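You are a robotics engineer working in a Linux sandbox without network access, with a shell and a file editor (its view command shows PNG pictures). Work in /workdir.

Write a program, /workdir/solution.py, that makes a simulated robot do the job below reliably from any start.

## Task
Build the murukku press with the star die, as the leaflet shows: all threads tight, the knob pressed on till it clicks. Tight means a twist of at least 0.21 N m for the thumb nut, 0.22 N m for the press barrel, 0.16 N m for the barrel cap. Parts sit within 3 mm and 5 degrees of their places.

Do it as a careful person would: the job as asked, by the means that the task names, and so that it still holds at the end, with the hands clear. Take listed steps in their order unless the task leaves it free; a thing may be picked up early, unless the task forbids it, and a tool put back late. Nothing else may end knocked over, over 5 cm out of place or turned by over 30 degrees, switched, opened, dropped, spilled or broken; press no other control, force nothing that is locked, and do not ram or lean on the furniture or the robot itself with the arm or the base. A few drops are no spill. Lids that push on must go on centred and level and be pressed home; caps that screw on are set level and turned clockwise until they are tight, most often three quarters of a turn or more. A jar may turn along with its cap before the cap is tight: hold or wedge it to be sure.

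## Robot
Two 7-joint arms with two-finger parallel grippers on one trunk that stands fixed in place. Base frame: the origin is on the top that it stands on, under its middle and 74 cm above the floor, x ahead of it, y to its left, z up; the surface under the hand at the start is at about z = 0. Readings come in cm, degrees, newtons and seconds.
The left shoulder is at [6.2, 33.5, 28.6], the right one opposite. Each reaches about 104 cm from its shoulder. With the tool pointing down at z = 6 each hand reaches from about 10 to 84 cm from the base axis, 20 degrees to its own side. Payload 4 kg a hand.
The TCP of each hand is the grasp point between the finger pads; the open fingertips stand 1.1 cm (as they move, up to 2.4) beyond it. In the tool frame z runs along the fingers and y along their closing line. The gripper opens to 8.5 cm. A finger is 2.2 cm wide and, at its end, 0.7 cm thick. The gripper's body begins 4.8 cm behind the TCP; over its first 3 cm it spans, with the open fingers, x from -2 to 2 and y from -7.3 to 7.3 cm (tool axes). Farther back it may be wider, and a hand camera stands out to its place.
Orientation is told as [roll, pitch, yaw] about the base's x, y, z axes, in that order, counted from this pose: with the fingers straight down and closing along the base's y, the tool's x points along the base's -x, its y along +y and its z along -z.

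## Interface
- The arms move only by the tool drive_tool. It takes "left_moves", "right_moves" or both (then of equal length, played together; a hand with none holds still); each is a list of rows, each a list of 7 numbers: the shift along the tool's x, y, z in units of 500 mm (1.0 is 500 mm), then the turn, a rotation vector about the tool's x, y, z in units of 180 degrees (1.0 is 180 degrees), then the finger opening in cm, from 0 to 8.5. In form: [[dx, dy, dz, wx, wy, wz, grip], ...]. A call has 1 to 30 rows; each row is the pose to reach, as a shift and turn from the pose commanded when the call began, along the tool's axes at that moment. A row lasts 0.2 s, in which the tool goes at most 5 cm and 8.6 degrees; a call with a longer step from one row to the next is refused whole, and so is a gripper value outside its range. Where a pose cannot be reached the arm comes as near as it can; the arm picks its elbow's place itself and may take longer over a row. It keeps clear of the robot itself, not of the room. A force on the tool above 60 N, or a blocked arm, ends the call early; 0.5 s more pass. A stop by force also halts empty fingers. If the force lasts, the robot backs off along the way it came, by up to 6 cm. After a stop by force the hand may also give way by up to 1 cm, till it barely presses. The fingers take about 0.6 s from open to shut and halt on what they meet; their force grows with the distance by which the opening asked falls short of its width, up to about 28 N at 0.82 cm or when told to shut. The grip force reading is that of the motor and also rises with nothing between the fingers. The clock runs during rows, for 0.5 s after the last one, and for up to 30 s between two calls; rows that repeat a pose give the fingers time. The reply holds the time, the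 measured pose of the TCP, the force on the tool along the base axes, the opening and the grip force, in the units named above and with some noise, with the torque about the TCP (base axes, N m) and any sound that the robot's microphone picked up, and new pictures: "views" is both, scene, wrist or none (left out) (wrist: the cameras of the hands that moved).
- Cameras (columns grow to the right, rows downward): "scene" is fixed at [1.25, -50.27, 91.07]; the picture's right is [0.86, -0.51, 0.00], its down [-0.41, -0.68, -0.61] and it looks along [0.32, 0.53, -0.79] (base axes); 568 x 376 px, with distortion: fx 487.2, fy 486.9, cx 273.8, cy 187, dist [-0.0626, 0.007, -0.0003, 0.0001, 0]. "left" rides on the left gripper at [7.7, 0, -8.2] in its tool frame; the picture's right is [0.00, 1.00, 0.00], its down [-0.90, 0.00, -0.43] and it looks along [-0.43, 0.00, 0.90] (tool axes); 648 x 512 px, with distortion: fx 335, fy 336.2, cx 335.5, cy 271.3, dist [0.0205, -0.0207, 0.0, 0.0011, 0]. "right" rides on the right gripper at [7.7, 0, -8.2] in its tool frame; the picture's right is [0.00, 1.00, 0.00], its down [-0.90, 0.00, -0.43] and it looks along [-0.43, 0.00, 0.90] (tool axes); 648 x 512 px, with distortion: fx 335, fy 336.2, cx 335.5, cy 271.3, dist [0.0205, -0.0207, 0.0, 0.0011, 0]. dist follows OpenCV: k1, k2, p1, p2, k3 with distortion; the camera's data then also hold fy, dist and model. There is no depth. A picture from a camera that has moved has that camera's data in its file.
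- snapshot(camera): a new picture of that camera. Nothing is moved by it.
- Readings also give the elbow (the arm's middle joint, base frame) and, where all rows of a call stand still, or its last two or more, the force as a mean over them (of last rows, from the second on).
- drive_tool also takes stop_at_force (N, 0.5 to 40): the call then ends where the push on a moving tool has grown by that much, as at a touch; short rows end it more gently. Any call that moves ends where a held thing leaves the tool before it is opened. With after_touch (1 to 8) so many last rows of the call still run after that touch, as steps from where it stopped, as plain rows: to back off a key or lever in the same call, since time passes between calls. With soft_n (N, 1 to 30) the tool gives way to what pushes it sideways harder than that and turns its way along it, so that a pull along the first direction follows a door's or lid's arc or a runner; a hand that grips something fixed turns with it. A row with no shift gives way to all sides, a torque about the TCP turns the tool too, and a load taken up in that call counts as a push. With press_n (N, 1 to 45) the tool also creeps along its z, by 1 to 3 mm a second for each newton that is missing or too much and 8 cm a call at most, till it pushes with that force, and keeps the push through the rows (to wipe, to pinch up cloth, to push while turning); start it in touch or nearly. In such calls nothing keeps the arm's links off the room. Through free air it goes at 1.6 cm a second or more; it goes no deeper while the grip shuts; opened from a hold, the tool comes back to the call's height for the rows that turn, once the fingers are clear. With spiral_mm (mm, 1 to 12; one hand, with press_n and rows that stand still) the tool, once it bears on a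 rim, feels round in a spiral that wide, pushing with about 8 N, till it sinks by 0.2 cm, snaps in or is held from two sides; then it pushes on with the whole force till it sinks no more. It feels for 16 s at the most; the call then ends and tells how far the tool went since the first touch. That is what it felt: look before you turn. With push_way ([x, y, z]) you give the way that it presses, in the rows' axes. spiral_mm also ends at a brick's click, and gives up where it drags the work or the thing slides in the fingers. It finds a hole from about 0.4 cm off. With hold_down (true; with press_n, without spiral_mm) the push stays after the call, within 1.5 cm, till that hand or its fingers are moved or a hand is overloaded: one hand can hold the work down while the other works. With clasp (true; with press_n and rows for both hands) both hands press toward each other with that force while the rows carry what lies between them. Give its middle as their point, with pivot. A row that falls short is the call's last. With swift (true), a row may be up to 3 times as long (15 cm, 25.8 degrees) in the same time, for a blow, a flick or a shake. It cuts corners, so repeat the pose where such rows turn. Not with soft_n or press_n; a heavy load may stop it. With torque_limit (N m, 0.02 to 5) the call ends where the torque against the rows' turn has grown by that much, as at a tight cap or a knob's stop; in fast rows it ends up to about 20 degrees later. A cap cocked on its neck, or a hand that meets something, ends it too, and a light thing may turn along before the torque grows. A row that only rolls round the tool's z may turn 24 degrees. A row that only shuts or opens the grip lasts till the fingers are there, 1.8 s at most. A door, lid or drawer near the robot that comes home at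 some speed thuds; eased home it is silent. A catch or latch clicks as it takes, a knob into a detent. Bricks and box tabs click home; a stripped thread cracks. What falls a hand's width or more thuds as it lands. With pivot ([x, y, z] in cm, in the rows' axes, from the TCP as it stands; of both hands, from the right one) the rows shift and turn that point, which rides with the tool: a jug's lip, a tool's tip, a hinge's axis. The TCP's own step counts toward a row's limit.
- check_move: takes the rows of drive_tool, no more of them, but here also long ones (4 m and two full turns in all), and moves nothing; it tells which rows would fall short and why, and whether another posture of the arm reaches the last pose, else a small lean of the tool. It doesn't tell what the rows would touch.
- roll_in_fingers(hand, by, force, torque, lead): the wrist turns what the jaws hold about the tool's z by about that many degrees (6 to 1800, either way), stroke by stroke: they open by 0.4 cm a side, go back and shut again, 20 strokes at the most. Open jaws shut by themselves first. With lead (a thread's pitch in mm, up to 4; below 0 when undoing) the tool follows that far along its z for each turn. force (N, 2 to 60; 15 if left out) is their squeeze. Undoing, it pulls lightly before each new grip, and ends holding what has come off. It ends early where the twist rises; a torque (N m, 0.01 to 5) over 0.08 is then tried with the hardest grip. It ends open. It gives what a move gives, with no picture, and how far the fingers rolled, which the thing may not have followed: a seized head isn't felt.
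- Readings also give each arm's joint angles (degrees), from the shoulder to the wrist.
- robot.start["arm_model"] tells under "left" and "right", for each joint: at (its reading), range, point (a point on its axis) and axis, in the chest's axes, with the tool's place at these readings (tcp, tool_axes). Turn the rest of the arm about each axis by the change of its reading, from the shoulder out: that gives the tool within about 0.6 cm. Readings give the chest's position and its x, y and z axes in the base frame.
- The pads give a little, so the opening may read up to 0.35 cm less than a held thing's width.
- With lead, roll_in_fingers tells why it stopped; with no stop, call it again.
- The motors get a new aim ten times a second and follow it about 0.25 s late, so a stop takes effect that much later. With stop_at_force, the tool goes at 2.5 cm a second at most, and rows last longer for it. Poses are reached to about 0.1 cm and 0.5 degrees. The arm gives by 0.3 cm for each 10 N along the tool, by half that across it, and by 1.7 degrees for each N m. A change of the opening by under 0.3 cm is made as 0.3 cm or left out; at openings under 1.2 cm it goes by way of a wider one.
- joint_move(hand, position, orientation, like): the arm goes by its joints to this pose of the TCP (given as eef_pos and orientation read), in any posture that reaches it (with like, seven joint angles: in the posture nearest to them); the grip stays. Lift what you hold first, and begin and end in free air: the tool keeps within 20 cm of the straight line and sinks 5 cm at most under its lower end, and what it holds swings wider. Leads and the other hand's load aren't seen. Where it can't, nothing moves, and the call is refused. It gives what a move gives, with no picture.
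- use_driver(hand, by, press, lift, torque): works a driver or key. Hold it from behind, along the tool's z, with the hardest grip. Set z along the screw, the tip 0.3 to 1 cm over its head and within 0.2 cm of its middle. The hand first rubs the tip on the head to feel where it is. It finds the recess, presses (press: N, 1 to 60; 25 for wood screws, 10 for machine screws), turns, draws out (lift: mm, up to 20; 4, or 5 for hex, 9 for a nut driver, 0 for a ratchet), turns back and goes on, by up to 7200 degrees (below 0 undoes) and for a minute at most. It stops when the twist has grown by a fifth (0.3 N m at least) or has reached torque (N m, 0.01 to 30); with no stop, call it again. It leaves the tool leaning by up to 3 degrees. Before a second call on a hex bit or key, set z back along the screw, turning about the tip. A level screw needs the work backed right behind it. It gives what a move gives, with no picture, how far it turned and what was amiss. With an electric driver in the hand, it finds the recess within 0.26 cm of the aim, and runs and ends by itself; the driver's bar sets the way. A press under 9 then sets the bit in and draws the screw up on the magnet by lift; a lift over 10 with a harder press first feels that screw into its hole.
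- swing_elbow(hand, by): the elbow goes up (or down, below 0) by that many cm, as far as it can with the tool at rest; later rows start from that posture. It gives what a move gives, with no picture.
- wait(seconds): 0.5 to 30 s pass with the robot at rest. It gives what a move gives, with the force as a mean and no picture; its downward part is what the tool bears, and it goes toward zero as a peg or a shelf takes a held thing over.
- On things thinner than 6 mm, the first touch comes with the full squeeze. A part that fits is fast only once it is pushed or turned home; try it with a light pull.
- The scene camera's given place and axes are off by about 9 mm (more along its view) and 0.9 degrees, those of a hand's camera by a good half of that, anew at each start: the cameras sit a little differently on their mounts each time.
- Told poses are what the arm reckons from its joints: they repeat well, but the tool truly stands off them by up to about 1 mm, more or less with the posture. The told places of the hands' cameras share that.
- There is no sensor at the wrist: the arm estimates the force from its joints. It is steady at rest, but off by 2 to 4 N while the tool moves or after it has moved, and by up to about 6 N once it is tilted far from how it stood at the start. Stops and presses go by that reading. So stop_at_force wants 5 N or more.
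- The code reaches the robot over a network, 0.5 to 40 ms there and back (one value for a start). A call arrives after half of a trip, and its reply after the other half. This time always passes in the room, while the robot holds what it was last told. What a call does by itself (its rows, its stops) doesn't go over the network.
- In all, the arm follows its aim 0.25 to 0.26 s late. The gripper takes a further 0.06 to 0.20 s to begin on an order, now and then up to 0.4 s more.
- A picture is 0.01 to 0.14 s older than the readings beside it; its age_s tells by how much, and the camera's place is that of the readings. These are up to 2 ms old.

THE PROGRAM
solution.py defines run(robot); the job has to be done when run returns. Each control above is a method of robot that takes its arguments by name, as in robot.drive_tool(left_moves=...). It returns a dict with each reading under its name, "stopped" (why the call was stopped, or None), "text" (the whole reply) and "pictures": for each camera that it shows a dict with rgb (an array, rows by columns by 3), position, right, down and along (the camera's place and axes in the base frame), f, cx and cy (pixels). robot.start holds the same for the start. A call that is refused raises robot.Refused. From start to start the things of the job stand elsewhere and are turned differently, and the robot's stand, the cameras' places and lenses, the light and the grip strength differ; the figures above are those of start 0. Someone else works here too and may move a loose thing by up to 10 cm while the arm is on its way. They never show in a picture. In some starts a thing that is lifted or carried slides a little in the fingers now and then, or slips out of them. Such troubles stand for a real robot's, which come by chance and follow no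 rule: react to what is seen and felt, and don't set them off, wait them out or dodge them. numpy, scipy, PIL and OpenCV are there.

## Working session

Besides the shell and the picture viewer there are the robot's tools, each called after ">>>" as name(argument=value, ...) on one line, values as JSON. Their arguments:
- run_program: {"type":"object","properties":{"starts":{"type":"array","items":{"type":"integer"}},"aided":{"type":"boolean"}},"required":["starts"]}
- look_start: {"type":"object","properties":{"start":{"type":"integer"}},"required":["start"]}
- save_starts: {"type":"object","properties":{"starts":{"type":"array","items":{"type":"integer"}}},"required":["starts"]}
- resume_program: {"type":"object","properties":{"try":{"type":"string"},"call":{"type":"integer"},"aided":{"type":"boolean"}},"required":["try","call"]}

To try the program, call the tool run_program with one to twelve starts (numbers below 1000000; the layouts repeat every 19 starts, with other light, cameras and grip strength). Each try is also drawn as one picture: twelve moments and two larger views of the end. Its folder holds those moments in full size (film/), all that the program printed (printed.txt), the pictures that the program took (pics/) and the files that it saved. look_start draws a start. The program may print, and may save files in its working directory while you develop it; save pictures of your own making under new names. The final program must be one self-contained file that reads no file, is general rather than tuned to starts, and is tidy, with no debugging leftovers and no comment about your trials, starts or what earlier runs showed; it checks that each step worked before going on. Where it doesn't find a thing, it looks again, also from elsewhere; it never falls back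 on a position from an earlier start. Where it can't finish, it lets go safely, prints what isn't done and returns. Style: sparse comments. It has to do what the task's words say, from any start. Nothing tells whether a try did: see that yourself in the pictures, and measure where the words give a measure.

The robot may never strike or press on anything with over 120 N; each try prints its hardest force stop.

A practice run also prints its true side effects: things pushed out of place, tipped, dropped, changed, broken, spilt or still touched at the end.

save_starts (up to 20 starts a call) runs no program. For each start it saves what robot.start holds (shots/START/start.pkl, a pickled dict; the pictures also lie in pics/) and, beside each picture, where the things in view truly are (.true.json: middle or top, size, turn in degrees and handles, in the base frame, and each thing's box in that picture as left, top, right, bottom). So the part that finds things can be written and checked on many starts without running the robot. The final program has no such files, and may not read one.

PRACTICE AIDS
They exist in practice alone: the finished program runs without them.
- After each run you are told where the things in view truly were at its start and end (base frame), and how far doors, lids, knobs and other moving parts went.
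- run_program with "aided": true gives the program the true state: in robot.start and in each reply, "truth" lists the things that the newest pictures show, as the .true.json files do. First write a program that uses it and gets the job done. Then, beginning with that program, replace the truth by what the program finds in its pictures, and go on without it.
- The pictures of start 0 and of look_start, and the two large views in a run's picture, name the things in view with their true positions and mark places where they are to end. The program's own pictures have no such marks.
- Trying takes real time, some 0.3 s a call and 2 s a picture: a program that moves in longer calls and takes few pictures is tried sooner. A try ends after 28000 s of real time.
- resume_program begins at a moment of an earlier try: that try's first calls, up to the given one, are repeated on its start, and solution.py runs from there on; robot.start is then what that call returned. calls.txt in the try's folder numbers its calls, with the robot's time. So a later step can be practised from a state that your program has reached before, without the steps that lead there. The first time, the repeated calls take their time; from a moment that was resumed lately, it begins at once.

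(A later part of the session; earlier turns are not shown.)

View /workdir/my/a.jpg

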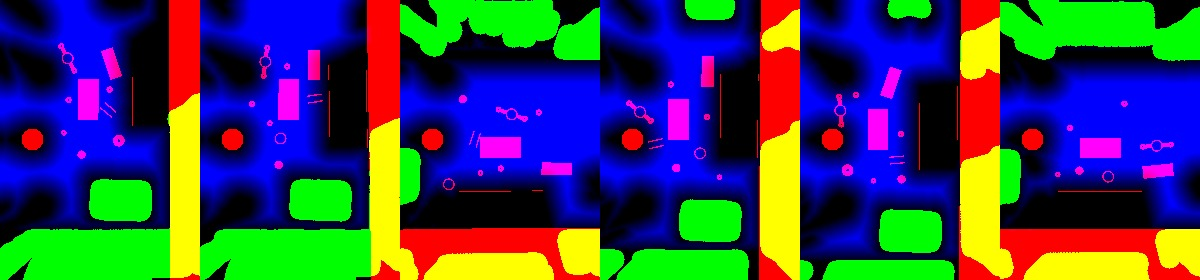

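```bash
cd /workdir; wc src/*.py dev/*.py; ls runs
```

```text
## mechanics (dev/script0.py = scripted test helper; run 005)
post top 6.2; yoke on posts: bottom 6.2. nut slides down to bottom z=8.05, then lead 1.25mm to 7.3 (6 turns). roll_in_fingers: 180deg strokes, 14deg/s net, orientation drifts 1deg/2turns.
spiral reply: stopped='...it sank and bears again, or is held from two sides; the commanded pose is now the measured one'
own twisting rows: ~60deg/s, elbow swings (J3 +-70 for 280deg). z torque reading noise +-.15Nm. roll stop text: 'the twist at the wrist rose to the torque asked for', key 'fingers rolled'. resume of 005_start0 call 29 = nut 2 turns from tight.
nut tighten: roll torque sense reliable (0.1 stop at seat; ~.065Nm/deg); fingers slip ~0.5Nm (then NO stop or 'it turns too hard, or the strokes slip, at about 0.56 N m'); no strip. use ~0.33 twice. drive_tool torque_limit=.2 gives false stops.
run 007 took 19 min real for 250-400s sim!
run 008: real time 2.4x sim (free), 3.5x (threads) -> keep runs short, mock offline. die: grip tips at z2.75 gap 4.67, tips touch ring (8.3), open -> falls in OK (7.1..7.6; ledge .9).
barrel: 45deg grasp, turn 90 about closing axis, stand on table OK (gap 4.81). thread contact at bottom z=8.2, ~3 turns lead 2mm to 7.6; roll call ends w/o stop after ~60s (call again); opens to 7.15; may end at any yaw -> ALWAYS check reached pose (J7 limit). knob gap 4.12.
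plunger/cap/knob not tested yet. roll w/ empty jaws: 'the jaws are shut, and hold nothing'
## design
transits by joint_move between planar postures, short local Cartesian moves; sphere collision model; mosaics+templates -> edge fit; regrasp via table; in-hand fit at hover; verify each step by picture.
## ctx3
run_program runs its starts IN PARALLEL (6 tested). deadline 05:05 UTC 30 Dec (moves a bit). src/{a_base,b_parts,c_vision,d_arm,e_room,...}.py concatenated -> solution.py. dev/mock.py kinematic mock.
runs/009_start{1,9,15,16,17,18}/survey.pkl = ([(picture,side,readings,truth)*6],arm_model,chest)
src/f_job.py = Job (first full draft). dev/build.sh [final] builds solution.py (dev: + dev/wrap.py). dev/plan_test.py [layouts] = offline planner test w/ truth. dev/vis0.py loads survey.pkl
  177   834  6665 src/a_base.py
  145   951  7351 src/b_parts.py
  238  1623 13030 src/c_vision.py
  170   974  7861 src/d_arm.py
  131   764  6322 src/e_room.py
  481  2598 23680 src/f_job.py
   25    71  1120 dev/base0.py
   36   304  2067 dev/kin0.py
   75   284  6341 dev/meas.py
   31   120  2070 dev/mock.py
   13    40   605 dev/mont.py
   65   243  3994 dev/plan_test.py
   28   158  2291 dev/script0.py
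   30    79  2063 dev/t.py
   28    85  1323 dev/t_survey.py
   21    75  1269 dev/vis0.py
   58   397  3221 dev/wrap.py
 1752  9600 91273 total
002_start0
003_start0
004_start0
005_start0
006_start0
007_start0
008_start0
009_start1
009_start15
009_start16
009_start17
009_start18
009_start9
```

```bash
cd /workdir; cat src/a_base.py src/b_parts.py
```

```text
"""Assembles the murukku press. Lengths are in cm, angles in degrees."""
import itertools
import re

import cv2
import numpy as np
from scipy.optimize import least_squares
from scipy.spatial.transform import Rotation

X, Y, Z = np.eye(3)
HANDS = ('left', 'right')
DOWN = np.diag([-1.0, 1.0, -1.0])


class Trouble(Exception):
    """A step did not go as planned."""


def best(options):
    """Of tuples that begin with a cost, the cheapest; None counts as no option."""
    return min(filter(None, options), key=lambda option: option[0], default=None)


# ---------------------------------------------------------------- geometry

def unit(v):
    v = np.asarray(v, float)
    return v / (np.linalg.norm(v, axis=-1, keepdims=True) + 1e-12)


def spin(axis, degrees):
    a = np.radians(np.asarray(degrees, float))[..., None, None]
    x, y, z = axis
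    k = np.array([[0, -z, y], [z, 0, -x], [-y, x, 0]], float)
    return np.eye(3) + np.sin(a) * k + (1 - np.cos(a)) * (k @ k)


def turn(vector):
    return Rotation.from_rotvec(vector, degrees=True).as_matrix()


def turn_vector(matrix):
    return Rotation.from_matrix(matrix).as_rotvec(degrees=True)


def angle(a, b):
    return np.degrees(np.arccos(np.clip(unit(a) @ unit(b), -1, 1)))


def align(a, b):
    """The smallest rotation that takes direction a to direction b."""
    return turn(unit(np.cross(a, b)) * angle(a, b))


def bearing(v):
    return np.degrees(np.arctan2(v[..., 1], v[..., 0]))


def wrap(degrees, period=360):
    return (degrees + period / 2) % period - period / 2


def apart(a, b):
    """Distance as seen from above."""
    return np.linalg.norm(np.asarray(a)[..., :2] - np.asarray(b)[..., :2], axis=-1)


class Pose:
    def __init__(self, p=(0, 0, 0), R=np.eye(3)):
        self.p, self.R = np.array(p, float), np.array(R, float)

    def __matmul__(self, other):
        return Pose(self(other.p), self.R @ other.R)

    def __call__(self, points):
        return np.asarray(points, float) @ self.R.T + self.p

    def __add__(self, shift):
        return Pose(self.p + shift, self.R)

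    def local(self, points):
        return (points - self.p) @ self.R

    def inverse(self):
        return Pose(-self.p @ self.R, self.R.T)

    @property
    def axis(self):
        return self.R[:, 2]

    @property
    def tilt(self):
        return angle(self.axis, Z)


# ---------------------------------------------------------------- shapes

class Lathe:
    """A body of revolution about an upright axis; the (r, z) outline runs anticlockwise."""
    CELL = 0.02

    def __init__(self, outline, x=0.0, y=0.0):
        self.outline, self.at = np.array(outline, float), np.array([x, y, 0.0])
        self.low = self.outline[:, 1].min() - 0.1
        cells = np.round((self.outline - [0, self.low]) / self.CELL).astype(np.int32)
        self.table = np.zeros(cells.max(0)[::-1] + 5, np.uint8)
        cv2.fillPoly(self.table, [cells], 1)

    def holds(self, points):
        r = np.hypot(points[..., 0] - self.at[0], points[..., 1] - self.at[1])
        rows, columns = self.table.shape
        i = np.clip((points[..., 2] - self.low) / self.CELL + 0.5, 0, rows - 1).astype(int)
        return self.table[i, np.minimum(r / self.CELL + 0.5, columns - 1).astype(int)] > 0

    def distance(self, points):
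        flat = np.stack([apart(points, self.at), points[..., 2]], -1)[..., None, :] - self.outline
        sides = np.roll(self.outline, -1, 0) - self.outline
        along = np.clip((flat * sides).sum(-1) / (sides ** 2).sum(-1), 0, 1)[..., None]
        return np.linalg.norm(flat - along * sides, axis=-1).min(-1) * ~self.holds(points)

    def faces(self):
        ends = np.roll(self.outline, -1, 0)
        return self.outline, ends, unit((ends - self.outline)[:, ::-1] * [1, -1])

    def edges(self, eye):
        """Points, tangents and outward directions of the rims and of the outline seen from eye."""
        starts, ends, normals = self.faces()
        eye = eye - self.at
        for a, b, n, before in zip(starts, ends, normals, np.roll(normals, 1, 0)):
            if a[0] > 0 and before[0] * n[1] - before[1] * n[0] > 0:
                out = spin(Z, np.linspace(0, 360, int(12 + 14 * a[0]), endpoint=False))[:, :, 0]
                m = unit(n + before)
                yield self.at + out * a[0] + Z * a[1], np.cross(Z, out), out * m[0] + Z * m[1]
            count = int(np.linalg.norm(b - a) / 0.33)
            if count and min(a[0], b[0]) > 0 and n[0] > 0.3:
                c = (a[0] - n[1] / n[0] * (eye[2] - a[1])) / (np.hypot(*eye[:2]) + 1e-9)
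                if abs(c) < 1:
                    along = a + (b - a) * ((np.arange(count) + 0.5) / count)[:, None]
                    for side in (-1, 1):
                        out = spin(Z, bearing(eye) + side * np.degrees(np.arccos(c)))[:, 0]
                        plane = np.array([out, Z])
                        yield (self.at + along @ plane, np.tile(unit(b - a) @ plane, (count, 1)),
                               np.tile(n @ plane, (count, 1)))

    def skin(self, pitch):
        for a, b, n in zip(*self.faces()):
            count = int(np.linalg.norm(b - a) / pitch + 0.7)
            for r, z in a + (b - a) * ((np.arange(count) + 0.5) / max(count, 1))[:, None]:
                out = spin(Z, np.linspace(0, 360, int(6.3 * r / pitch), endpoint=False))[:, :, 0]
                yield self.at + out * r + Z * z, out * n[0] + Z * n[1]


class Block:
    def __init__(self, length, width, low, high, x=0.0):
        self.at = np.array([x, 0, (low + high) / 2])
        self.half = np.array([length, width, high - low]) / 2

    def holds(self, points):
        return (np.abs(points - self.at) < self.half).all(-1)

    def distance(self, points):
        return np.linalg.norm(np.maximum(np.abs(points - self.at) - self.half, 0), axis=-1)

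    def edges(self, eye):
        for (along, across), side, level in itertools.product(((X, Y), (Y, X)), (-1, 1), (-1, 1)):
            count = int(self.half @ along * 4.1)
            corner = across * side + Z * level
            steps = np.linspace(-0.9, 0.9, count)[:, None]
            yield (self.at + (corner + along * steps) * self.half, np.tile(along, (count, 1)),
                   np.tile(unit(corner), (count, 1)))

    def skin(self, pitch):
        for k, side in itertools.product(range(3), (-1, 1)):
            counts = np.maximum(1, (2 * self.half / pitch).astype(int))
            axes = [[side] if i == k else (np.arange(n) + 0.5) / n * 2 - 1 for i, n in enumerate(counts)]
            grid = np.array(list(itertools.product(*axes)))
            yield self.at + grid * self.half, np.tile(np.eye(3)[k] * side, (len(grid), 1))


def tube(inner, outer, low, high, x=0.0, y=0.0):
    return Lathe([(inner, low), (outer, low), (outer, high), (inner, high)], x, y)


class Shape:
    """Bodies that belong together, with a cloud of points on their faces."""

    def __init__(self, *bodies, pitch=0.6):
        self.bodies = bodies
        self.cloud, self.normals = self.skin(pitch)
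        self.middle = (self.cloud.min(0) + self.cloud.max(0)) / 2
        self.reach = np.linalg.norm(self.cloud - self.middle, axis=1).max() + pitch
        self.round = len(bodies) == 1 and isinstance(bodies[0], Lathe)

    def skin(self, pitch):
        return map(np.vstack, zip(*(face for body in self.bodies for face in body.skin(pitch))))

    def edges(self, eye):
        return map(np.vstack, zip(*(edge for body in self.bodies for edge in body.edges(eye))))

    def holds(self, points):
        return np.any([body.holds(points) for body in self.bodies], 0)


class Thing:
    def __init__(self, shape, pose=None, colour='warm', name=''):
        self.shape, self.pose, self.colour, self.name = shape, pose, colour, name

    def at(self, pose):
        return Thing(self.shape, pose, self.colour, self.name)

    @property
    def middle(self):
        return self.pose(self.shape.middle)

    def distance(self, points, radii=0.0):
        """From balls to the thing; only a lower bound where that is over 4 cm."""
        gaps = np.linalg.norm(points - self.middle, axis=-1) - self.shape.reach
        near = gaps - radii < 4
        if near.any():
            local = self.pose.local(points[near])
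            gaps[near] = np.min([body.distance(local) for body in self.shape.bodies], 0)
        return gaps - radii

    def resting(self, tilt=0.0, level=0.0):
        """The pose in which it rests over the origin with its axis tilted so far."""
        R = spin(Y, tilt)
        points = next(self.shape.skin(0.15)) @ R.T
        return Pose([*-(R @ self.shape.middle)[:2], level - points[:, 2].min()], R)


class Part(Thing):
    """A piece of the press. It is pinched on its axis, the fingertips going depth past that point."""

    def __init__(self, name, shape, colour, width, pinch, depth, tilts, level=0.0, two_way=False):
        super().__init__(shape, None, colour, name)
        self.width, self.pinch, self.depth, self.two_way = width, pinch, depth, two_way
        self.rests = [self.resting(tilts[0], level)] + [self.resting(tilt) for tilt in tilts[1:]]
        self.near = None

    def flipped(self, pose):
        return pose @ Pose(2 * self.shape.middle, spin(X, 180))

    def nearest(self, pose, reference):
        """Of the poses that look the same as this one, the one that is turned most like the reference."""
        if self.two_way and pose.axis @ reference.axis < 0:
            pose = self.flipped(pose)
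        R = pose.R.T @ reference.R
        degrees = bearing(np.array([R[0, 0] + R[1, 1], R[1, 0] - R[0, 1]]))
        return pose @ Pose(R=spin(Z, degrees if self.shape.round else 180 * np.round(degrees / 180)))

    def grasp(self, azimuth=0.0, lean=0.0, share=1.0):
        """A pose of the tool in the part's frame; a leaning tool takes it near its middle."""
        R = spin(Z, azimuth) @ spin(Y, lean) @ DOWN
        return Pose(Z * min(self.pinch, 4.3 if lean else 99) + R[:, 2] * (self.depth * share - fingertips(self.width)), R)

    def stances(self, grasp):
        """Poses over the origin in which it can be set down when held that way: upright, or else lying."""
        if angle(grasp.axis, -Z) < 66:
            return [Pose()]
        poses = [rest @ Pose(R=spin(Z, side - bearing(grasp.R[:, 1])))
                 for rest in self.rests if 60 < rest.tilt < 120 for side in (-90, 90)]
        return [pose for pose in poses if (pose @ grasp).axis[2] < -0.4]


class Step:
    """Where a part goes. Heights are those of its underside: where it first meets its base, where it
    comes to a stop when lowered, and where it ends."""

    def __init__(self, part, base, entry, stop, home, x=0.0, lead=0.0, torque=0.0):
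        self.part, self.base, self.entry, self.stop, self.home = part, base, entry, stop, home
        self.x, self.lead, self.torque = x, lead, torque

    def seat(self, height, base=None):
        base = base or self.base.pose
        return Pose(base(X * self.x) * [1, 1, 0] + Z * height, spin(Z, bearing(base.R[:, 0])))


# ---------------------------------------------------------------- the press and the room

STUDS, POST_TOP, STUD_TOP = 7.0, 6.2, 8.8

STAND = Shape(Block(20, 10, 0, 1.4),
              *(tube(0, 0.4, 1, 1.75, x, y) for x in (-8.8, 8.8) for y in (-3.8, 3.8)),
              *(Lathe([(0, 1), (1, 1), (1, 6.12), (0.39, 6.12), (0.39, 8.72), (0.31, STUD_TOP), (0, STUD_TOP)], x)
                for x in (-STUDS, STUDS)), pitch=1.0)
YOKE = Shape(Lathe([(1.78, 0), (2.9, 0), (2.9, 2.1), (2.56, 2.1), (2.44, 1.98), (2.44, 0.88), (1.78, 0.88)]),
             *(Block(3.6, 1.84, 0, 1, x) for x in (-4.4, 4.4)),
             *(tube(0.44, 1.4, 0, 1.1, x) for x in (-STUDS, STUDS)))
NUT = Shape(Lathe([(0.415, 0), (0.9, 0), (0.9, 0.5), (1.5, 0.5), (1.5, 1.6), (0.415, 1.6)]), pitch=0.4)
DIE = Shape(Lathe([(0, 0), (2.26, 0), (2.38, 0.12), (2.38, 0.38), (2.26, 0.5), (0, 0.5)]))
BARREL = Shape(Lathe([(2.07, 0), (2.35, 0), (2.35, 2.75), (2.42, 2.75), (2.42, 4.75), (2.35, 4.75),
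                      (2.35, 7.5), (2.07, 7.5)]))
PLUNGER = Shape(Lathe([(0, 0), (1.99, 0), (1.99, 1.55), (0.6, 1.55), (0.6, 10.8), (0.39, 10.8),
                       (0.39, 12.08), (0.27, 12.2), (0, 12.2)]))
CAP = Shape(Lathe([(2.42, 0), (2.86, 0), (2.86, 1.52), (1.1, 1.52), (1.1, 2.2), (0.65, 2.2), (0.65, 1.1),
                   (2.42, 1.1)]))
KNOB = Shape(Lathe([(0.4, 0), (1.3, 0), (1.3, 2.04), (2.08, 2.04), (2.1, 3.15), (1.45, 3.92), (0, 4), (0, 1.5),
                    (0.4, 1.5)]))
DIE_REST = Shape(Block(15, 6, 0, 1.1), tube(0, 1.5, 1, 2.55, -4), tube(0, 2.38, 2.6, 3.1, 4))
LEAFLET, LEAFLET_SLOPE, LEAFLET_DEPTH = Shape(Block(30.3, 42, -0.15, 0, 15.15), pitch=2.0), 61.0, 19.3
WALL = Shape(Block(40, 400, 0, 200, 20), pitch=20.0)
COLUMN = Shape(tube(0, 5.3, 0, 33), pitch=2.0)
MAST = [Thing(Shape(tube(0, 5.3, 0, 9)), Pose([1, 0, 0])),
        Thing(Shape(Block(19, 6.4, 7, 12.5, -1)), Pose()),
        Thing(Shape(Block(4, 4, 0, 85), pitch=2.0), Pose([0.5, 0, 10], spin(Y, -13)))]


def leaflet_steps(stand):
    yoke = Part('yoke', YOKE, 'pale', 5.8, 1.3, 0.9, (0, 180))
    nuts = [Part('thumb nut', NUT, 'brass', 3.0, 1.1, 0.7, (0, 90, 180)) for _ in range(2)]
    die = Part('star die', DIE, 'brass', 4.72, 0.25, 0.13, (0, 0), level=2.6, two_way=True)
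    barrel = Part('barrel', BARREL, 'brass', 4.84, 3.75, 0.7, (90, 0), two_way=True)
    plunger = Part('plunger', PLUNGER, 'pale', 1.2, 9.2, 0.9, (0, 98.6))
    cap = Part('cap', CAP, 'brass', 5.72, 0.8, 0.55, (0, 90, 180))
    knob = Part('knob', KNOB, 'wood', 4.16, 2.6, 0.8, (0, 70, 180))
    return [Step(yoke, stand, STUD_TOP, POST_TOP, POST_TOP),
            *(Step(nut, stand, STUD_TOP, 8.05, 7.3, x, 1.25, 0.32) for nut, x in zip(nuts, (-STUDS, STUDS))),
            Step(die, yoke, 8.3, 8.3, 7.1),
            Step(barrel, yoke, 8.3, 8.2, 7.6, lead=2.0, torque=0.33),
            Step(plunger, barrel, 15.1, 7.6, 7.6),
            Step(cap, barrel, 19.8, 14.8, 14.0, lead=2.0, torque=0.25),
            Step(knob, cap, 19.8, 18.4, 18.4)]
```

```bash
cd /workdir; cat src/c_vision.py
```

```text
# ---------------------------------------------------------------- seeing

CAMERA_MOUNT = np.array([7.7, 0, -8.2])
ON_TABLE = (2, 2, 0.01, 0.01, 0.01, 10)


def ramp(values, low, high):
    return np.clip((values - low) / (high - low), 0, 1)


def colour_maps(rgb):
    """How much each pixel looks like each material, judged against the blue of the table."""
    red, green, blue = cv2.split(np.log(cv2.GaussianBlur(rgb.astype(np.float32), (0, 0), 0.7) + 10))
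    warmth, lime = red - blue, green - (red + blue) / 2
    bluish = (blue > 4.2) & (warmth > -0.7) & (warmth < -0.1) & (np.abs(lime - 0.05) < 0.1)
    if bluish.sum() > 2000:
        counts, bins = np.histogram(warmth[bluish], 15, (-0.7, -0.1))
        table = bluish & (np.abs(warmth - bins[counts.argmax()] - 0.02) < 0.06)
        warmth, lime = warmth - np.median(warmth[table]), lime - np.median(lime[table])
    else:
        warmth, lime = warmth + 0.3, lime - 0.05
    lit = ramp(np.maximum(red, blue), 3.3, 3.7)
    warm, deep, yellow = ramp(warmth, 0.12, 0.3) * lit, ramp(warmth, 0.5, 0.7) * lit, ramp(lime, 0, 0.06)
    return {'warm': warm, 'pale': warm * (1 - deep), 'brass': deep * yellow, 'wood': deep * (1 - yellow),
            'table': ramp(np.abs(warmth) + 2 * np.abs(lime), 0.3, 0.17) * lit}


def finger_outlines(gap):
    """Point sets in the tool frame whose hulls cover the hand where its camera sees it."""
    tip, pad = fingertips(gap), gap / 2
    finger = [(1.15, pad, tip), (1.15, pad + 0.8, tip), (1.15, pad + 1.5, tip - 0.9),
              (1.15, pad + 2, tip - 3.8), (1.15, pad, tip - 3.8)]
    links = [(1.5, pad - 0.3, tip - 3.6), (1.5, pad + 2.3, tip - 3.4), (2, pad + 3.3, tip - 4.8),
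             (2, 7.3, -6.5), (2, 1, -6.5)]
    return [np.vstack([np.multiply(points, [side, hand, 1]) for side in (-1, 1)])
            for points in (finger, links) for hand in (-1, 1)] + [
        np.array([(x, y, -4.7) for x in (-2.1, 2.1, 5) for y in (-3, 3)]) - np.outer([0, 0, 0, 0, 1, 1], 3 * Z)]


class View:
    """A picture of a hand's camera, with the place it was taken from."""

    def __init__(self, picture, arm, balls):
        self.picture, self.arm, self.balls = picture, arm, balls
        self.tool, self.gap = arm.pose, arm.gap
        self.axes = np.column_stack([picture['right'], picture['down'], picture['along']])
        self.tones = cv2.GaussianBlur(np.log(picture['rgb'].astype(np.float32) + 40), (0, 0), 0.8)
        self.colours = colour_maps(picture['rgb'])
        self.mask(MAST)

    @property
    def camera(self):
        return Pose(self.tool(CAMERA_MOUNT), self.axes) @ Pose(self.arm.eye[:3], turn(self.arm.eye[3:]))

    def project(self, points):
        seen, lens = self.camera.local(points), self.picture
        x, y = (seen[..., k] / np.maximum(seen[..., 2], 0.2) for k in (0, 1))
        k1, k2, p1, p2, k3 = lens['dist']
        r = np.minimum(x * x + y * y, 2)
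        radial = 1 + r * (k1 + r * (k2 + r * k3))
        u = (x * radial + 2 * p1 * x * y + p2 * (r + 2 * x * x)) * lens['f'] + lens['cx']
        v = (y * radial + 2 * p2 * x * y + p1 * (r + 2 * y * y)) * lens['fy'] + lens['cy']
        return np.stack([u, v], -1).clip(-5000, 5000).astype(np.float32)

    def mask(self, things):
        """Marks the pixels that neither the robot nor these things cover."""
        corners = unit(np.array([d for d in itertools.product((-1, 0, 1), repeat=3) if any(d)]))
        clouds = ([self.tool(points) for points in finger_outlines(self.gap)]
                  + [ball[:3] + corners * ball[3] * 1.1 for ball in self.balls]
                  + [thing.pose(thing.shape.cloud) for thing in things])
        self.free = np.ones(self.tones.shape[:2], np.float32)
        for cloud in clouds:
            seen = self.camera.local(cloud)
            cloud = cloud[seen[:, 2] > 0.3 * np.linalg.norm(seen, axis=1)]
            if len(cloud) > 2:
                cv2.fillConvexPoly(self.free, cv2.convexHull(self.project(cloud).astype(np.int32)), 0)
        self.free = cv2.erode(self.free, np.ones((7, 7)), borderValue=0)

    def sample(self, image, pixels):
        flat = pixels.ndim == 2
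        values = cv2.remap(image, pixels[None] if flat else pixels, None, cv2.INTER_LINEAR)
        return values[0] if flat else values

    def visible(self, points, things):
        shown = self.sample(self.free, self.project(points)) > 0.99
        rays = points[shown, None] + unit(self.camera.p - points[shown])[:, None] * np.geomspace(0.03, 14, 60)[:, None]
        shown[shown] = ~np.any([thing.shape.holds(thing.pose.local(rays)).any(1) for thing in things], 0)
        return shown

    def edges(self, thing, others, reach):
        """The thing's visible edge points, their normals in the picture, and the nearest steps of colour."""
        points, tangents, outward = thing.shape.edges(thing.pose.local(self.camera.p))
        shown = self.visible(thing.pose(points + outward * 0.04), [thing, *others])
        if shown.sum() < 8:
            return None
        points, tangents = thing.pose(points[shown]), tangents[shown] @ thing.pose.R.T
        pixels = self.project(points)
        normals = unit(self.project(points + tangents * 0.05) - pixels)[:, ::-1] * [1, -1]
        offsets = np.arange(-reach - 1, reach + 1.01, 0.25)
        lines = (pixels[:, None] + normals[:, None] * offsets[:, None]).astype(np.float32)
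        profile = cv2.remap(self.tones, lines, None, cv2.INTER_CUBIC, borderMode=cv2.BORDER_REPLICATE)
        steps, offsets = np.linalg.norm(profile[:, 8:] - profile[:, :-8], axis=2), offsets[4:-4]
        crest = np.pad((steps[:, 1:-1] >= steps[:, 2:]) & (steps[:, 1:-1] >= steps[:, :-2]), ((0, 0), (1, 1)))
        best = np.argmax(steps * crest * np.exp(-(offsets / reach) ** 2 / 2), 1)
        return points, normals, offsets[best], ramp(steps[np.arange(len(best)), best] * (best > 0), 0.04, 0.19)


def fit(views, thing, slack=ON_TABLE, reaches=(5, 4, 3, 2, 2), others=(), axes=np.eye(3), arms=()):
    """Draws the thing's edges onto those in the pictures and returns its pose.

    slack is how far it may shift and turn along the axes; the cameras of the given arms are set right as well.
    """
    first, pivot = thing.pose, thing.middle
    stiffness = np.concatenate([slack] + [[0.6] * 3 + [0.7] * 3] * len(arms)) ** -2.0
    state = np.concatenate([np.zeros(6)] + [arm.eye for arm in arms])
    for reach in reaches:
        rows, misses, weights = [], [], []
        for view in views:
            found = view.edges(thing, others, reach)
            if found:
                points, normals, offsets, strength = found
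                camera = view.camera
                seen = camera.local(points)
                pull = np.c_[normals, -(normals * seen[:, :2]).sum(1) / seen[:, 2]] * view.picture['f'] / seen[:, 2:]
                push = pull @ camera.R.T
                lever = np.radians(np.cross(points - pivot - axes @ state[:3], push))
                eye = -np.hstack([pull, np.radians(np.cross(seen, pull))])
                rows.append(np.hstack([push @ axes, lever @ axes] + [eye * (arm is view.arm) for arm in arms]))
                misses.append(offsets)
                weights.append(strength)
        if not rows:
            break
        rows, misses, weights = np.vstack(rows), np.concatenate(misses), np.concatenate(weights)
        step = np.zeros(len(state))
        for _ in range(8):
            weighted = rows.T * weights / (1 + ((misses - rows @ step) * 3 / reach) ** 2)
            step = np.linalg.solve(weighted @ rows + np.diag(stiffness), weighted @ misses - stiffness * state)
        state = state + step
        R = turn(axes @ state[3:6])
        thing = thing.at(Pose(pivot + axes @ state[:3] - R @ pivot, R) @ first)
        for arm, eye in zip(arms, state[6:].reshape(-1, 6)):
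            arm.eye = eye
    return thing.pose


def likeness(views, thing, others=()):
    """From 0 to 1: how well edges and colour bear out that the thing is there. None if it is out of sight."""
    edges, colours = [], []
    for view in views:
        found = view.edges(thing, others, 3)
        skin = thing.pose(thing.shape.cloud + thing.shape.normals * 0.05)
        skin = skin[view.visible(skin, [thing, *others])]
        if found and len(skin) > 5:
            edges.append(found[3] * ramp(np.abs(found[2]), 2, 0.8))
            colours.append(view.sample(view.colours[thing.colour], view.project(skin)))
    if not edges:
        return None
    edges = np.concatenate(edges)
    return edges.sum() / (len(edges) + 4) * ramp(np.concatenate(colours).mean(), 0, 0.5)


class Chart:
    """A grid over the table, on which pictures are laid as seen from above."""

    def __init__(self, middle=(35, 0), half=(50, 70), cell=0.25):
        self.corner, self.cell = np.subtract(middle[:2], half), cell
        xs, ys = (np.arange(0, 2 * size, cell) for size in half)
        self.points = np.dstack([*np.meshgrid(xs + self.corner[0], ys + self.corner[1]), np.zeros((len(ys), len(xs)))])

    def read(self, image, points):
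        cells = np.round((points[..., :2] - self.corner) / self.cell).astype(int)
        return image[cells[..., 1].clip(0, len(image) - 1), cells[..., 0].clip(0, image.shape[1] - 1)]

    def gaps(self, marked):
        """For each cell, how far it is to the nearest marked one."""
        return cv2.distanceTransform((~marked).astype(np.uint8), cv2.DIST_L2, 5).clip(0, 1000) * self.cell

    def layers(self, views, colour, level):
        """What each view shows of that colour at that height, and how well it sees each cell."""
        points, values, weights = self.points + Z * level, [], []
        for view in views:
            pixels = view.project(points)
            values.append(view.sample(view.colours[colour], pixels))
            weights.append(view.sample(view.free, pixels) * unit(view.camera.p - points)[..., 2] ** 4)
        return np.array(values), np.array(weights)

    def peaks(self, image, kernel, turns, count):
        """The best places for a kernel, as poses."""
        middle, best, which = ((len(kernel) - 1) / 2,) * 2, np.full(image.shape, -1.0), np.zeros(image.shape)
        for degrees in turns:
            turned = cv2.warpAffine(kernel, cv2.getRotationMatrix2D(middle, -degrees, 1), kernel.shape)
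            response = cv2.filter2D(image, -1, turned, borderType=cv2.BORDER_CONSTANT)
            which, best = np.where(response > best, degrees, which), np.maximum(response, best)
        for _ in range(count):
            cell = np.unravel_index(best.argmax(), best.shape)
            if best[cell] < 0.2:
                break
            yield Pose(self.points[cell], spin(Z, which[cell]))
            best[apart(self.points, self.points[cell]) < 2.5] = -1

    def search(self, views, thing, rest, count=3, others=()):
        """Places where the thing may be in that rest pose, as (likeness, pose)."""
        cloud = rest(next(thing.shape.skin(self.cell * 0.6)))
        half = int(apart(cloud, 0 * X).max() / self.cell) + 6
        columns, rows = np.round(cloud[:, :2] / self.cell).astype(int).T + half
        inside = np.zeros((2 * half + 1,) * 2, np.float32)
        inside[rows, columns] = 1
        disc = cv2.getStructuringElement(cv2.MORPH_ELLIPSE, (3, 3))
        around = cv2.dilate(inside, disc, iterations=4) - inside
        rim = cv2.erode(inside, disc)[rows, columns] == 0
        values, weights = self.layers(views, thing.colour, np.median(cloud[rim, 2]))
        image = ((values * weights).sum(0) / (weights.sum(0) + 1e-3)).astype(np.float32)
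        if thing.shape.round and abs(rest.axis[2]) > 0.99:
            turns = [0]
        else:
            turns = np.arange(0, 360, 6 if half * self.cell > 6.5 else 12)
        found = []
        for place in self.peaks(image, inside / inside.sum() - around / around.sum(), turns, count):
            pose = fit(views, thing.at(place @ rest), others=others)
            found.append((likeness(views, thing.at(pose), others) or 0, pose))
        return found

    def leaflet(self, views):
        """Finds the leaflet by its foot, where the table shows in front of it and at both ends."""
        values, weights = self.layers(views, 'table', 0.2)
        covered = (1 - (values * (weights > 0)).max(0)) * self.layers(views, 'warm', 0.2)[0].max(0)
        x, y = np.meshgrid(*[np.arange(-int(25 / self.cell), int(25 / self.cell) + 1) * self.cell] * 2)
        behind, within = (x > 0) & (x < 4), np.abs(y) < 21
        areas = behind & within, (x < 0) & (x > -1.5) & within, behind & ~within & (np.abs(y) < 24)
        kernel = sum(share * area / area.sum() for share, area in zip((1, -0.6, -0.4), areas))
        found = []
        for place in self.peaks(covered.astype(np.float32), kernel.astype(np.float32), range(0, 360, 3), 8):
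            sheet = Thing(LEAFLET, place @ Pose(Z * 0.2, spin(Y, -LEAFLET_SLOPE)), 'pale')
            pose = fit(views, sheet, reaches=(14, 10, 7, 5, 3, 2))
            found.append((likeness(views, sheet.at(pose)) or 0, pose))
        return found
```

```bash
cd /workdir; cat src/d_arm.py src/e_room.py
```

```text
# ---------------------------------------------------------------- arms

STEADY_ELBOW = np.array([1, 1, 0, 1, 1, 1, 1])


def fingertips(gap):
    """How far the fingertips stand beyond the TCP."""
    return np.interp(gap, [0, 1, 3, 4.8, 5.7, 7, 8.5], [2.38, 2.42, 2.35, 2.1, 1.92, 1.58, 1.08])


def hand_balls(gap):
    """Balls (x, y, z, radius) in the tool frame that fill the hand."""
    tip, pad = fingertips(gap), gap / 2
    quarter = [(1, 0.1, 0.1, 0.1), (1, 0.65, 0.1, 0.1), (0.4, 0.38, 0.4, 0.38), (0.45, 0.72, 1.3, 0.72),
               (0.4, 0.8, 2.4, 0.8), (0.3, 0.95, 3.6, 0.95), (0.4, 1.7, 5.2, 1.5)]
    half = [(side * x, pad + y, tip - z, r) for x, y, z, r in quarter for side in (-1, 1)]
    half += [(0, min(pad + 3, 5.2), -5.5, 2), (0, 5, -8, 2.3), (0, 1.8, -7.2, 2.3), (5.5, 2.5, -16, 3.1)]
    body = [(0, 0, -9.5, 3.9), (0, 0, -13, 4), (0, 0, -18, 4.2), (0, 0, -24, 4.4),
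            (8.2, 0, -9.4, 2.3), (5, 0, -11, 2.2), (-4.2, 0, -9.5, 2.3)]
    return np.vstack([half, np.array(half) * [1, -1, 1, 1], body])


def carried(balls, p, R):
    """Balls of the tool frame, as they stand at many poses of the tool."""
    centres = balls[:, :3] @ R.transpose(0, 2, 1) + p[:, None]
    return np.concatenate([centres, np.broadcast_to(balls[:, 3:], centres.shape[:2] + (1,))], 2)


class Chain:
    """The kinematics of one arm, for many postures at a time."""
    WRIST = 31.0

    def __init__(self, model, chest):
        self.axes, self.points = unit(model['axis']), np.array(model['point']) + chest
        self.tool = Pose(np.array(model['tcp']) + chest, np.array(model['tool_axes']).T)
        self.low, self.high = np.array(model['range'], float).T
        p, R, points, axes = self.forward(-np.array([model['at']], float))
        self.tool, self.points, self.axes = Pose(p[0], R[0]), points[0], axes[0]
        self.shoulder = np.append(self.points[0, :2], self.points[1, 2])

    def forward(self, q):
        R, shift, points, axes = np.tile(np.eye(3), (len(q), 1, 1)), 0, [], []
        for point, axis, degrees in zip(self.points, self.axes, q.T):
            points.append(R @ point + shift)
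            axes.append(R @ axis)
            R = R @ spin(axis, degrees)
            shift = points[-1] - R @ point
        return R @ self.tool.p + shift, R @ self.tool.R, np.stack(points, 1), np.stack(axes, 1)

    def pose(self, q):
        p, R, _, _ = self.forward(q[None])
        return Pose(p[0], R[0])

    def converge(self, q, goal, steps, free=np.ones(7)):
        for _ in range(steps):
            p, R, points, axes = self.forward(q)
            miss = np.hstack([(goal.p - p) / 30, np.radians(turn_vector(goal.R @ R.transpose(0, 2, 1)))])
            error = np.linalg.norm(miss, axis=1)
            if error.max() < 1e-3:
                break
            J = np.concatenate([np.cross(axes, p[:, None] - points) / 30, axes], 2) * free[:, None]
            step = (J @ np.linalg.solve(J.transpose(0, 2, 1) @ J + 1e-3 * np.eye(6), miss[..., None]))[..., 0]
            q = q + np.degrees(step / np.maximum(1, np.abs(step).max(1, keepdims=True) / 0.7))
        return q, error < 3e-3

    def slack(self, q):
        """How far the joints are from their limits."""
        return np.minimum(q - self.low, self.high - q).min(-1)

    def solve(self, goal):
        """Postures that reach the goal, those with the elbow straight up first."""
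        wrist = goal.p - goal.axis * self.WRIST - self.shoulder
        if not 24.5 < np.linalg.norm(wrist) < 72.5:
            return []
        seeds = [[bearing(wrist) * self.axes[0, 2], 20, swivel, 100, 0, 60, roll]
                 for swivel in (0, -30, 30, -60, 60) for roll in (-90, 90)]
        q, reached = self.converge(np.array(seeds), goal, 14, STEADY_ELBOW)
        q = wrap(q)
        q = q[reached & (self.slack(q) > 4)]
        return [a for k, a in enumerate(q) if not k or np.abs(a - q[k - 1]).max() > 5]

    def follow(self, q, shift, roll=0.0):
        """The postures on a straight way of the tool, or None where it leaves the reach."""
        start, way = self.pose(q), [q[None]]
        count = int(max(np.linalg.norm(shift) / 2.5, abs(roll) / 15)) + 1
        for share in np.arange(1, count + 1) / count:
            q, reached = self.converge(way[-1], start @ Pose(R=spin(Z, roll * share)) + shift * share, 5)
            if not reached[0] or self.slack(q[0]) < 3:
                return None
            way.append(q)
        return np.vstack(way)

    def links(self, q):
        """Balls that fill the upper arm and the forearm."""
        points = self.forward(q)[2]
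        balls = [np.c_[points[:, a] + (points[:, b] - points[:, a]) * share, np.full(len(q), radius)]
                 for a, b, radius in ((1, 3, 5.6), (3, 5, 5.0)) for share in np.linspace(0.2, 1, 5)]
        return np.stack(balls, 1)


class Arm:
    """One arm: its controls, its readings and what it holds."""

    def __init__(self, robot, side, readings):
        self.robot, self.side, self.readings = robot, side, readings
        self.outward = 1 if side == 'left' else -1
        self.chain = Chain(robot.start['arm_model'][side], np.array(robot.start['chest position']))
        self.column = Thing(COLUMN, Pose(self.chain.shoulder * [1, 1, 0]))
        self.aim, self.grip = self.pose, 8.5
        self.eye = np.zeros(6)
        self.load = self.hold = self.parking = None
        self.parked = False

    def read(self, name):
        return np.array(self.readings[f'{self.side}_{name}'], float)

    @property
    def pose(self):
        return Pose(self.read('eef_pos'),
                    Rotation.from_euler('xyz', self.read('orientation'), degrees=True).as_matrix() @ DOWN)

    @property
    def joints(self):
        return self.read('joint angles')

    @property
    def gap(self):
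        return float(self.read('finger_gap'))

    def balls(self, q, gap=None):
        p, R, _, _ = self.chain.forward(q)
        return np.hstack([carried(hand_balls(self.gap if gap is None else gap), p, R), self.chain.links(q)])

    def call(self, control, **arguments):
        reply = getattr(self.robot, control)(**arguments)
        self.readings.update(reply)
        return reply

    def drive(self, goal=None, grip=None, step=4.0, dwell=0, **options):
        """Moves the tool in a straight line; returns the reply."""
        goal = goal or self.aim
        self.grip = self.grip if grip is None else float(np.clip(grip, 0, 8.5))
        move = self.aim.inverse() @ goal
        twist = turn_vector(move.R)
        count = int(min(max(np.linalg.norm(move.p) / step, np.linalg.norm(twist) / 7) + 1, 30 - dwell))
        shares = np.minimum(np.arange(1, count + dwell + 1) / count, 1)
        rows = [[*(move.p * share / 50).tolist(), *(twist * share / 180).tolist(), self.grip] for share in shares]
        reply = self.call('drive_tool', **{f'{self.side}_moves': rows}, **options)
        now = self.pose
        if 'spiral_mm' in options or np.linalg.norm(now.p - goal.p) > 0.5 and 'stop_at_force' not in options:
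            self.aim = now
        elif 'press_n' in options:
            self.aim = goal + goal.axis * (goal.axis @ (now.p - goal.p))
        elif reply['stopped']:
            way = unit(goal.p - self.aim.p)
            self.aim = goal + way * (way @ (now.p - goal.p))
        else:
            self.aim = goal
        return reply

    def swing(self, q, goal=None):
        """Goes by the joints to the posture q, in which the tool stands at the goal."""
        goal = goal or self.chain.pose(q)
        angles = Rotation.from_matrix(goal.R @ DOWN).as_euler('xyz', degrees=True)
        reply = self.call('joint_move', hand=self.side, position=goal.p.tolist(),
                          orientation=angles.tolist(), like=q.tolist())
        self.aim, self.parked = self.pose if reply['stopped'] else goal, False
        return reply


# ---------------------------------------------------------------- ways through the room

def upright(p, camera):
    """The tool pointing down at p, with its camera toward that bearing."""
    return Pose(p, spin(Z, camera + 180) @ DOWN)


class Clutter(Thing):
    """Large patches that are neither bare table nor a known thing."""
    HEIGHT = 8.5

    def __init__(self, chart, patches):
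        super().__init__(None, Pose())
        self.chart, self.gaps = chart, chart.gaps(patches)

    def distance(self, points, radii=0.0):
        return np.hypot(self.chart.read(self.gaps, points), np.maximum(points[..., 2] - self.HEIGHT, 0)) - radii


class Room:
    """What the arms have to keep clear of."""

    def __init__(self, arms):
        self.arms, self.things, self.floor = arms, list(MAST), 0.0
        self.chance = np.random.default_rng(0)

    def other(self, arm):
        return self.arms[arm is self.arms[0]]

    def clearance(self, balls, skip=()):
        """For each set of balls, the least gap to the things that stand in the room."""
        gaps = [thing.distance(balls[..., :3], balls[..., 3]).min(-1)
                for thing in self.things if thing.pose and thing not in skip]
        return np.min(gaps, 0)

    def arm_clearance(self, arm, q, gap=None, skip=(), parked=False):
        """The same for an arm in many postures, with the robot's own body and a wider berth for the links."""
        other = self.other(arm)
        balls = arm.balls(q, gap)
        links = balls[..., 3] > 4.1
        balls[..., 3] += links
        stout = balls[:, balls[0, :, 3] > 1.4]
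        theirs = other.balls((other.parking if parked else other.joints)[None])[0]
        theirs = theirs[theirs[:, 3] > 0.9]
        between = np.linalg.norm(stout[:, :, None, :3] - theirs[:, :3], axis=-1) - stout[..., 3:] - theirs[:, 3]
        hand = balls[:, :-10]
        return np.min([self.clearance(balls, skip), between.min((1, 2)) - 1.5,
                       other.column.distance(balls[..., :3], balls[..., 3]).min(-1) - 0.7,
                       arm.column.distance(hand[..., :3], hand[..., 3]).min(-1) - 0.7,
                       (stout[..., 2] - stout[..., 3]).min(-1)], 0)

    def hand_clearance(self, tool, gaps, skip):
        balls = np.vstack([carried(hand_balls(gap), tool.p[None], tool.R[None]) for gap in gaps])
        return self.clearance(balls, skip).min() if (balls[..., 2] - balls[..., 3]).min() > 0.08 else -1

    def approach(self, arm, contact, shifts, gaps, skip=(), start=None, rolling=False):
        """The best posture from which the tool can go straight to contact and leave it by each of the shifts.

        Returns (cost in seconds, posture at the end of the first shift), or None.
        """
        if self.hand_clearance(contact, gaps, skip) < 0.2:
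            return None
        options = []
        for q in arm.chain.solve(contact):
            ways = [arm.chain.follow(q, shift) for shift in shifts]
            if rolling:
                ways += [arm.chain.follow(q, 0 * Z, roll) for roll in (-90, 180)]
            if any(way is None for way in ways[:len(shifts)]):
                continue
            postures = np.vstack([way for way in ways if way is not None])
            room = self.arm_clearance(arm, postures, gaps[0], skip, parked=True).min()
            if room > 0.2:
                doubt = (12 * max(0, 1.5 - room) + max(0, 20 - arm.chain.slack(postures).min()) / 3
                         + 8 * sum(way is None for way in ways))
                time = np.abs(ways[0][-1] - (arm.joints if start is None else start)).max() / 20
                options.append((doubt + time + abs(q[2]) / 5, ways[0][-1]))
                if doubt < 4:
                    break
        return best(options)

    def leeway(self, arm, a, b):
        """The least gap that arm and load keep on the way of the joints from a to b."""
        count = int((np.abs(b - a) / [2, 2, 3, 3, 5, 4, 8]).max()) + 2
        q = np.linspace(a, b, count)
        p, R, _, _ = arm.chain.forward(q)
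        gaps = np.minimum(self.arm_clearance(arm, q), p[:, 2] - 2.4 - self.floor)
        if arm.load:
            cloud = arm.hold(arm.load.shape.cloud)
            balls = carried(np.c_[cloud, np.full(len(cloud), 0.3)], p, R)
            for rest in (self.clearance(balls), balls[..., 2].min(-1),
                         *(each.column.distance(balls[..., :3], 0.3).min(-1) for each in self.arms)):
                gaps = np.minimum(gaps, rest)
        return gaps.min()

    def route(self, arm, goal):
        """Postures that lead to the goal posture, as low and direct as the room allows; None if none do."""
        start, chain, known = arm.joints, arm.chain, {}
        top = max(chain.pose(start).p[2], chain.pose(goal).p[2])

        def raised(q, height, aside=0 * X):
            pose = chain.pose(q)
            if height < pose.p[2] + 1:
                return []
            q, reached = chain.converge(q[None], pose + Z * (height - pose.p[2]) + aside, 12, STEADY_ELBOW)
            return [q[0]] if reached[0] and chain.slack(q[0]) > 3 else []

        def candidates(tries):
            yield []
            for extra in (0, 5, 11, 19, 30):
                up, down = raised(start, top + extra), raised(goal, top + extra)
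                yield from (up, down, up + down)
            for _ in range(tries):
                levels, aside = top + self.chance.choice([0, 5, 11, 19], 3), self.chance.normal(0, [4, 4, 0], (3, 3))
                middle = (start + goal) / 2 + self.chance.normal(0, [20, 8, 20, 8, 15, 8, 30])
                between = raised(middle, levels[1] + 5, aside[1] * 2) if self.chance.random() < 0.5 else []
                yield raised(start, levels[0], aside[0]) + between + raised(goal, levels[2], aside[2])

        def leeway(a, b):
            key = a.tobytes(), b.tobytes()
            if key not in known:
                known[key] = self.leeway(arm, a, b)
            return known[key]

        ends = min(leeway(start, start), max(leeway(goal, goal), 0.3))
        for margin, tries in ((1.5, 20), (0.7, 60), (0.3, 100)):
            for vias in candidates(tries):
                if all(leeway(a, b) > min(margin, ends - 0.2) for a, b in zip([start] + vias, vias + [goal])):
                    return vias + [goal]
        return None
```

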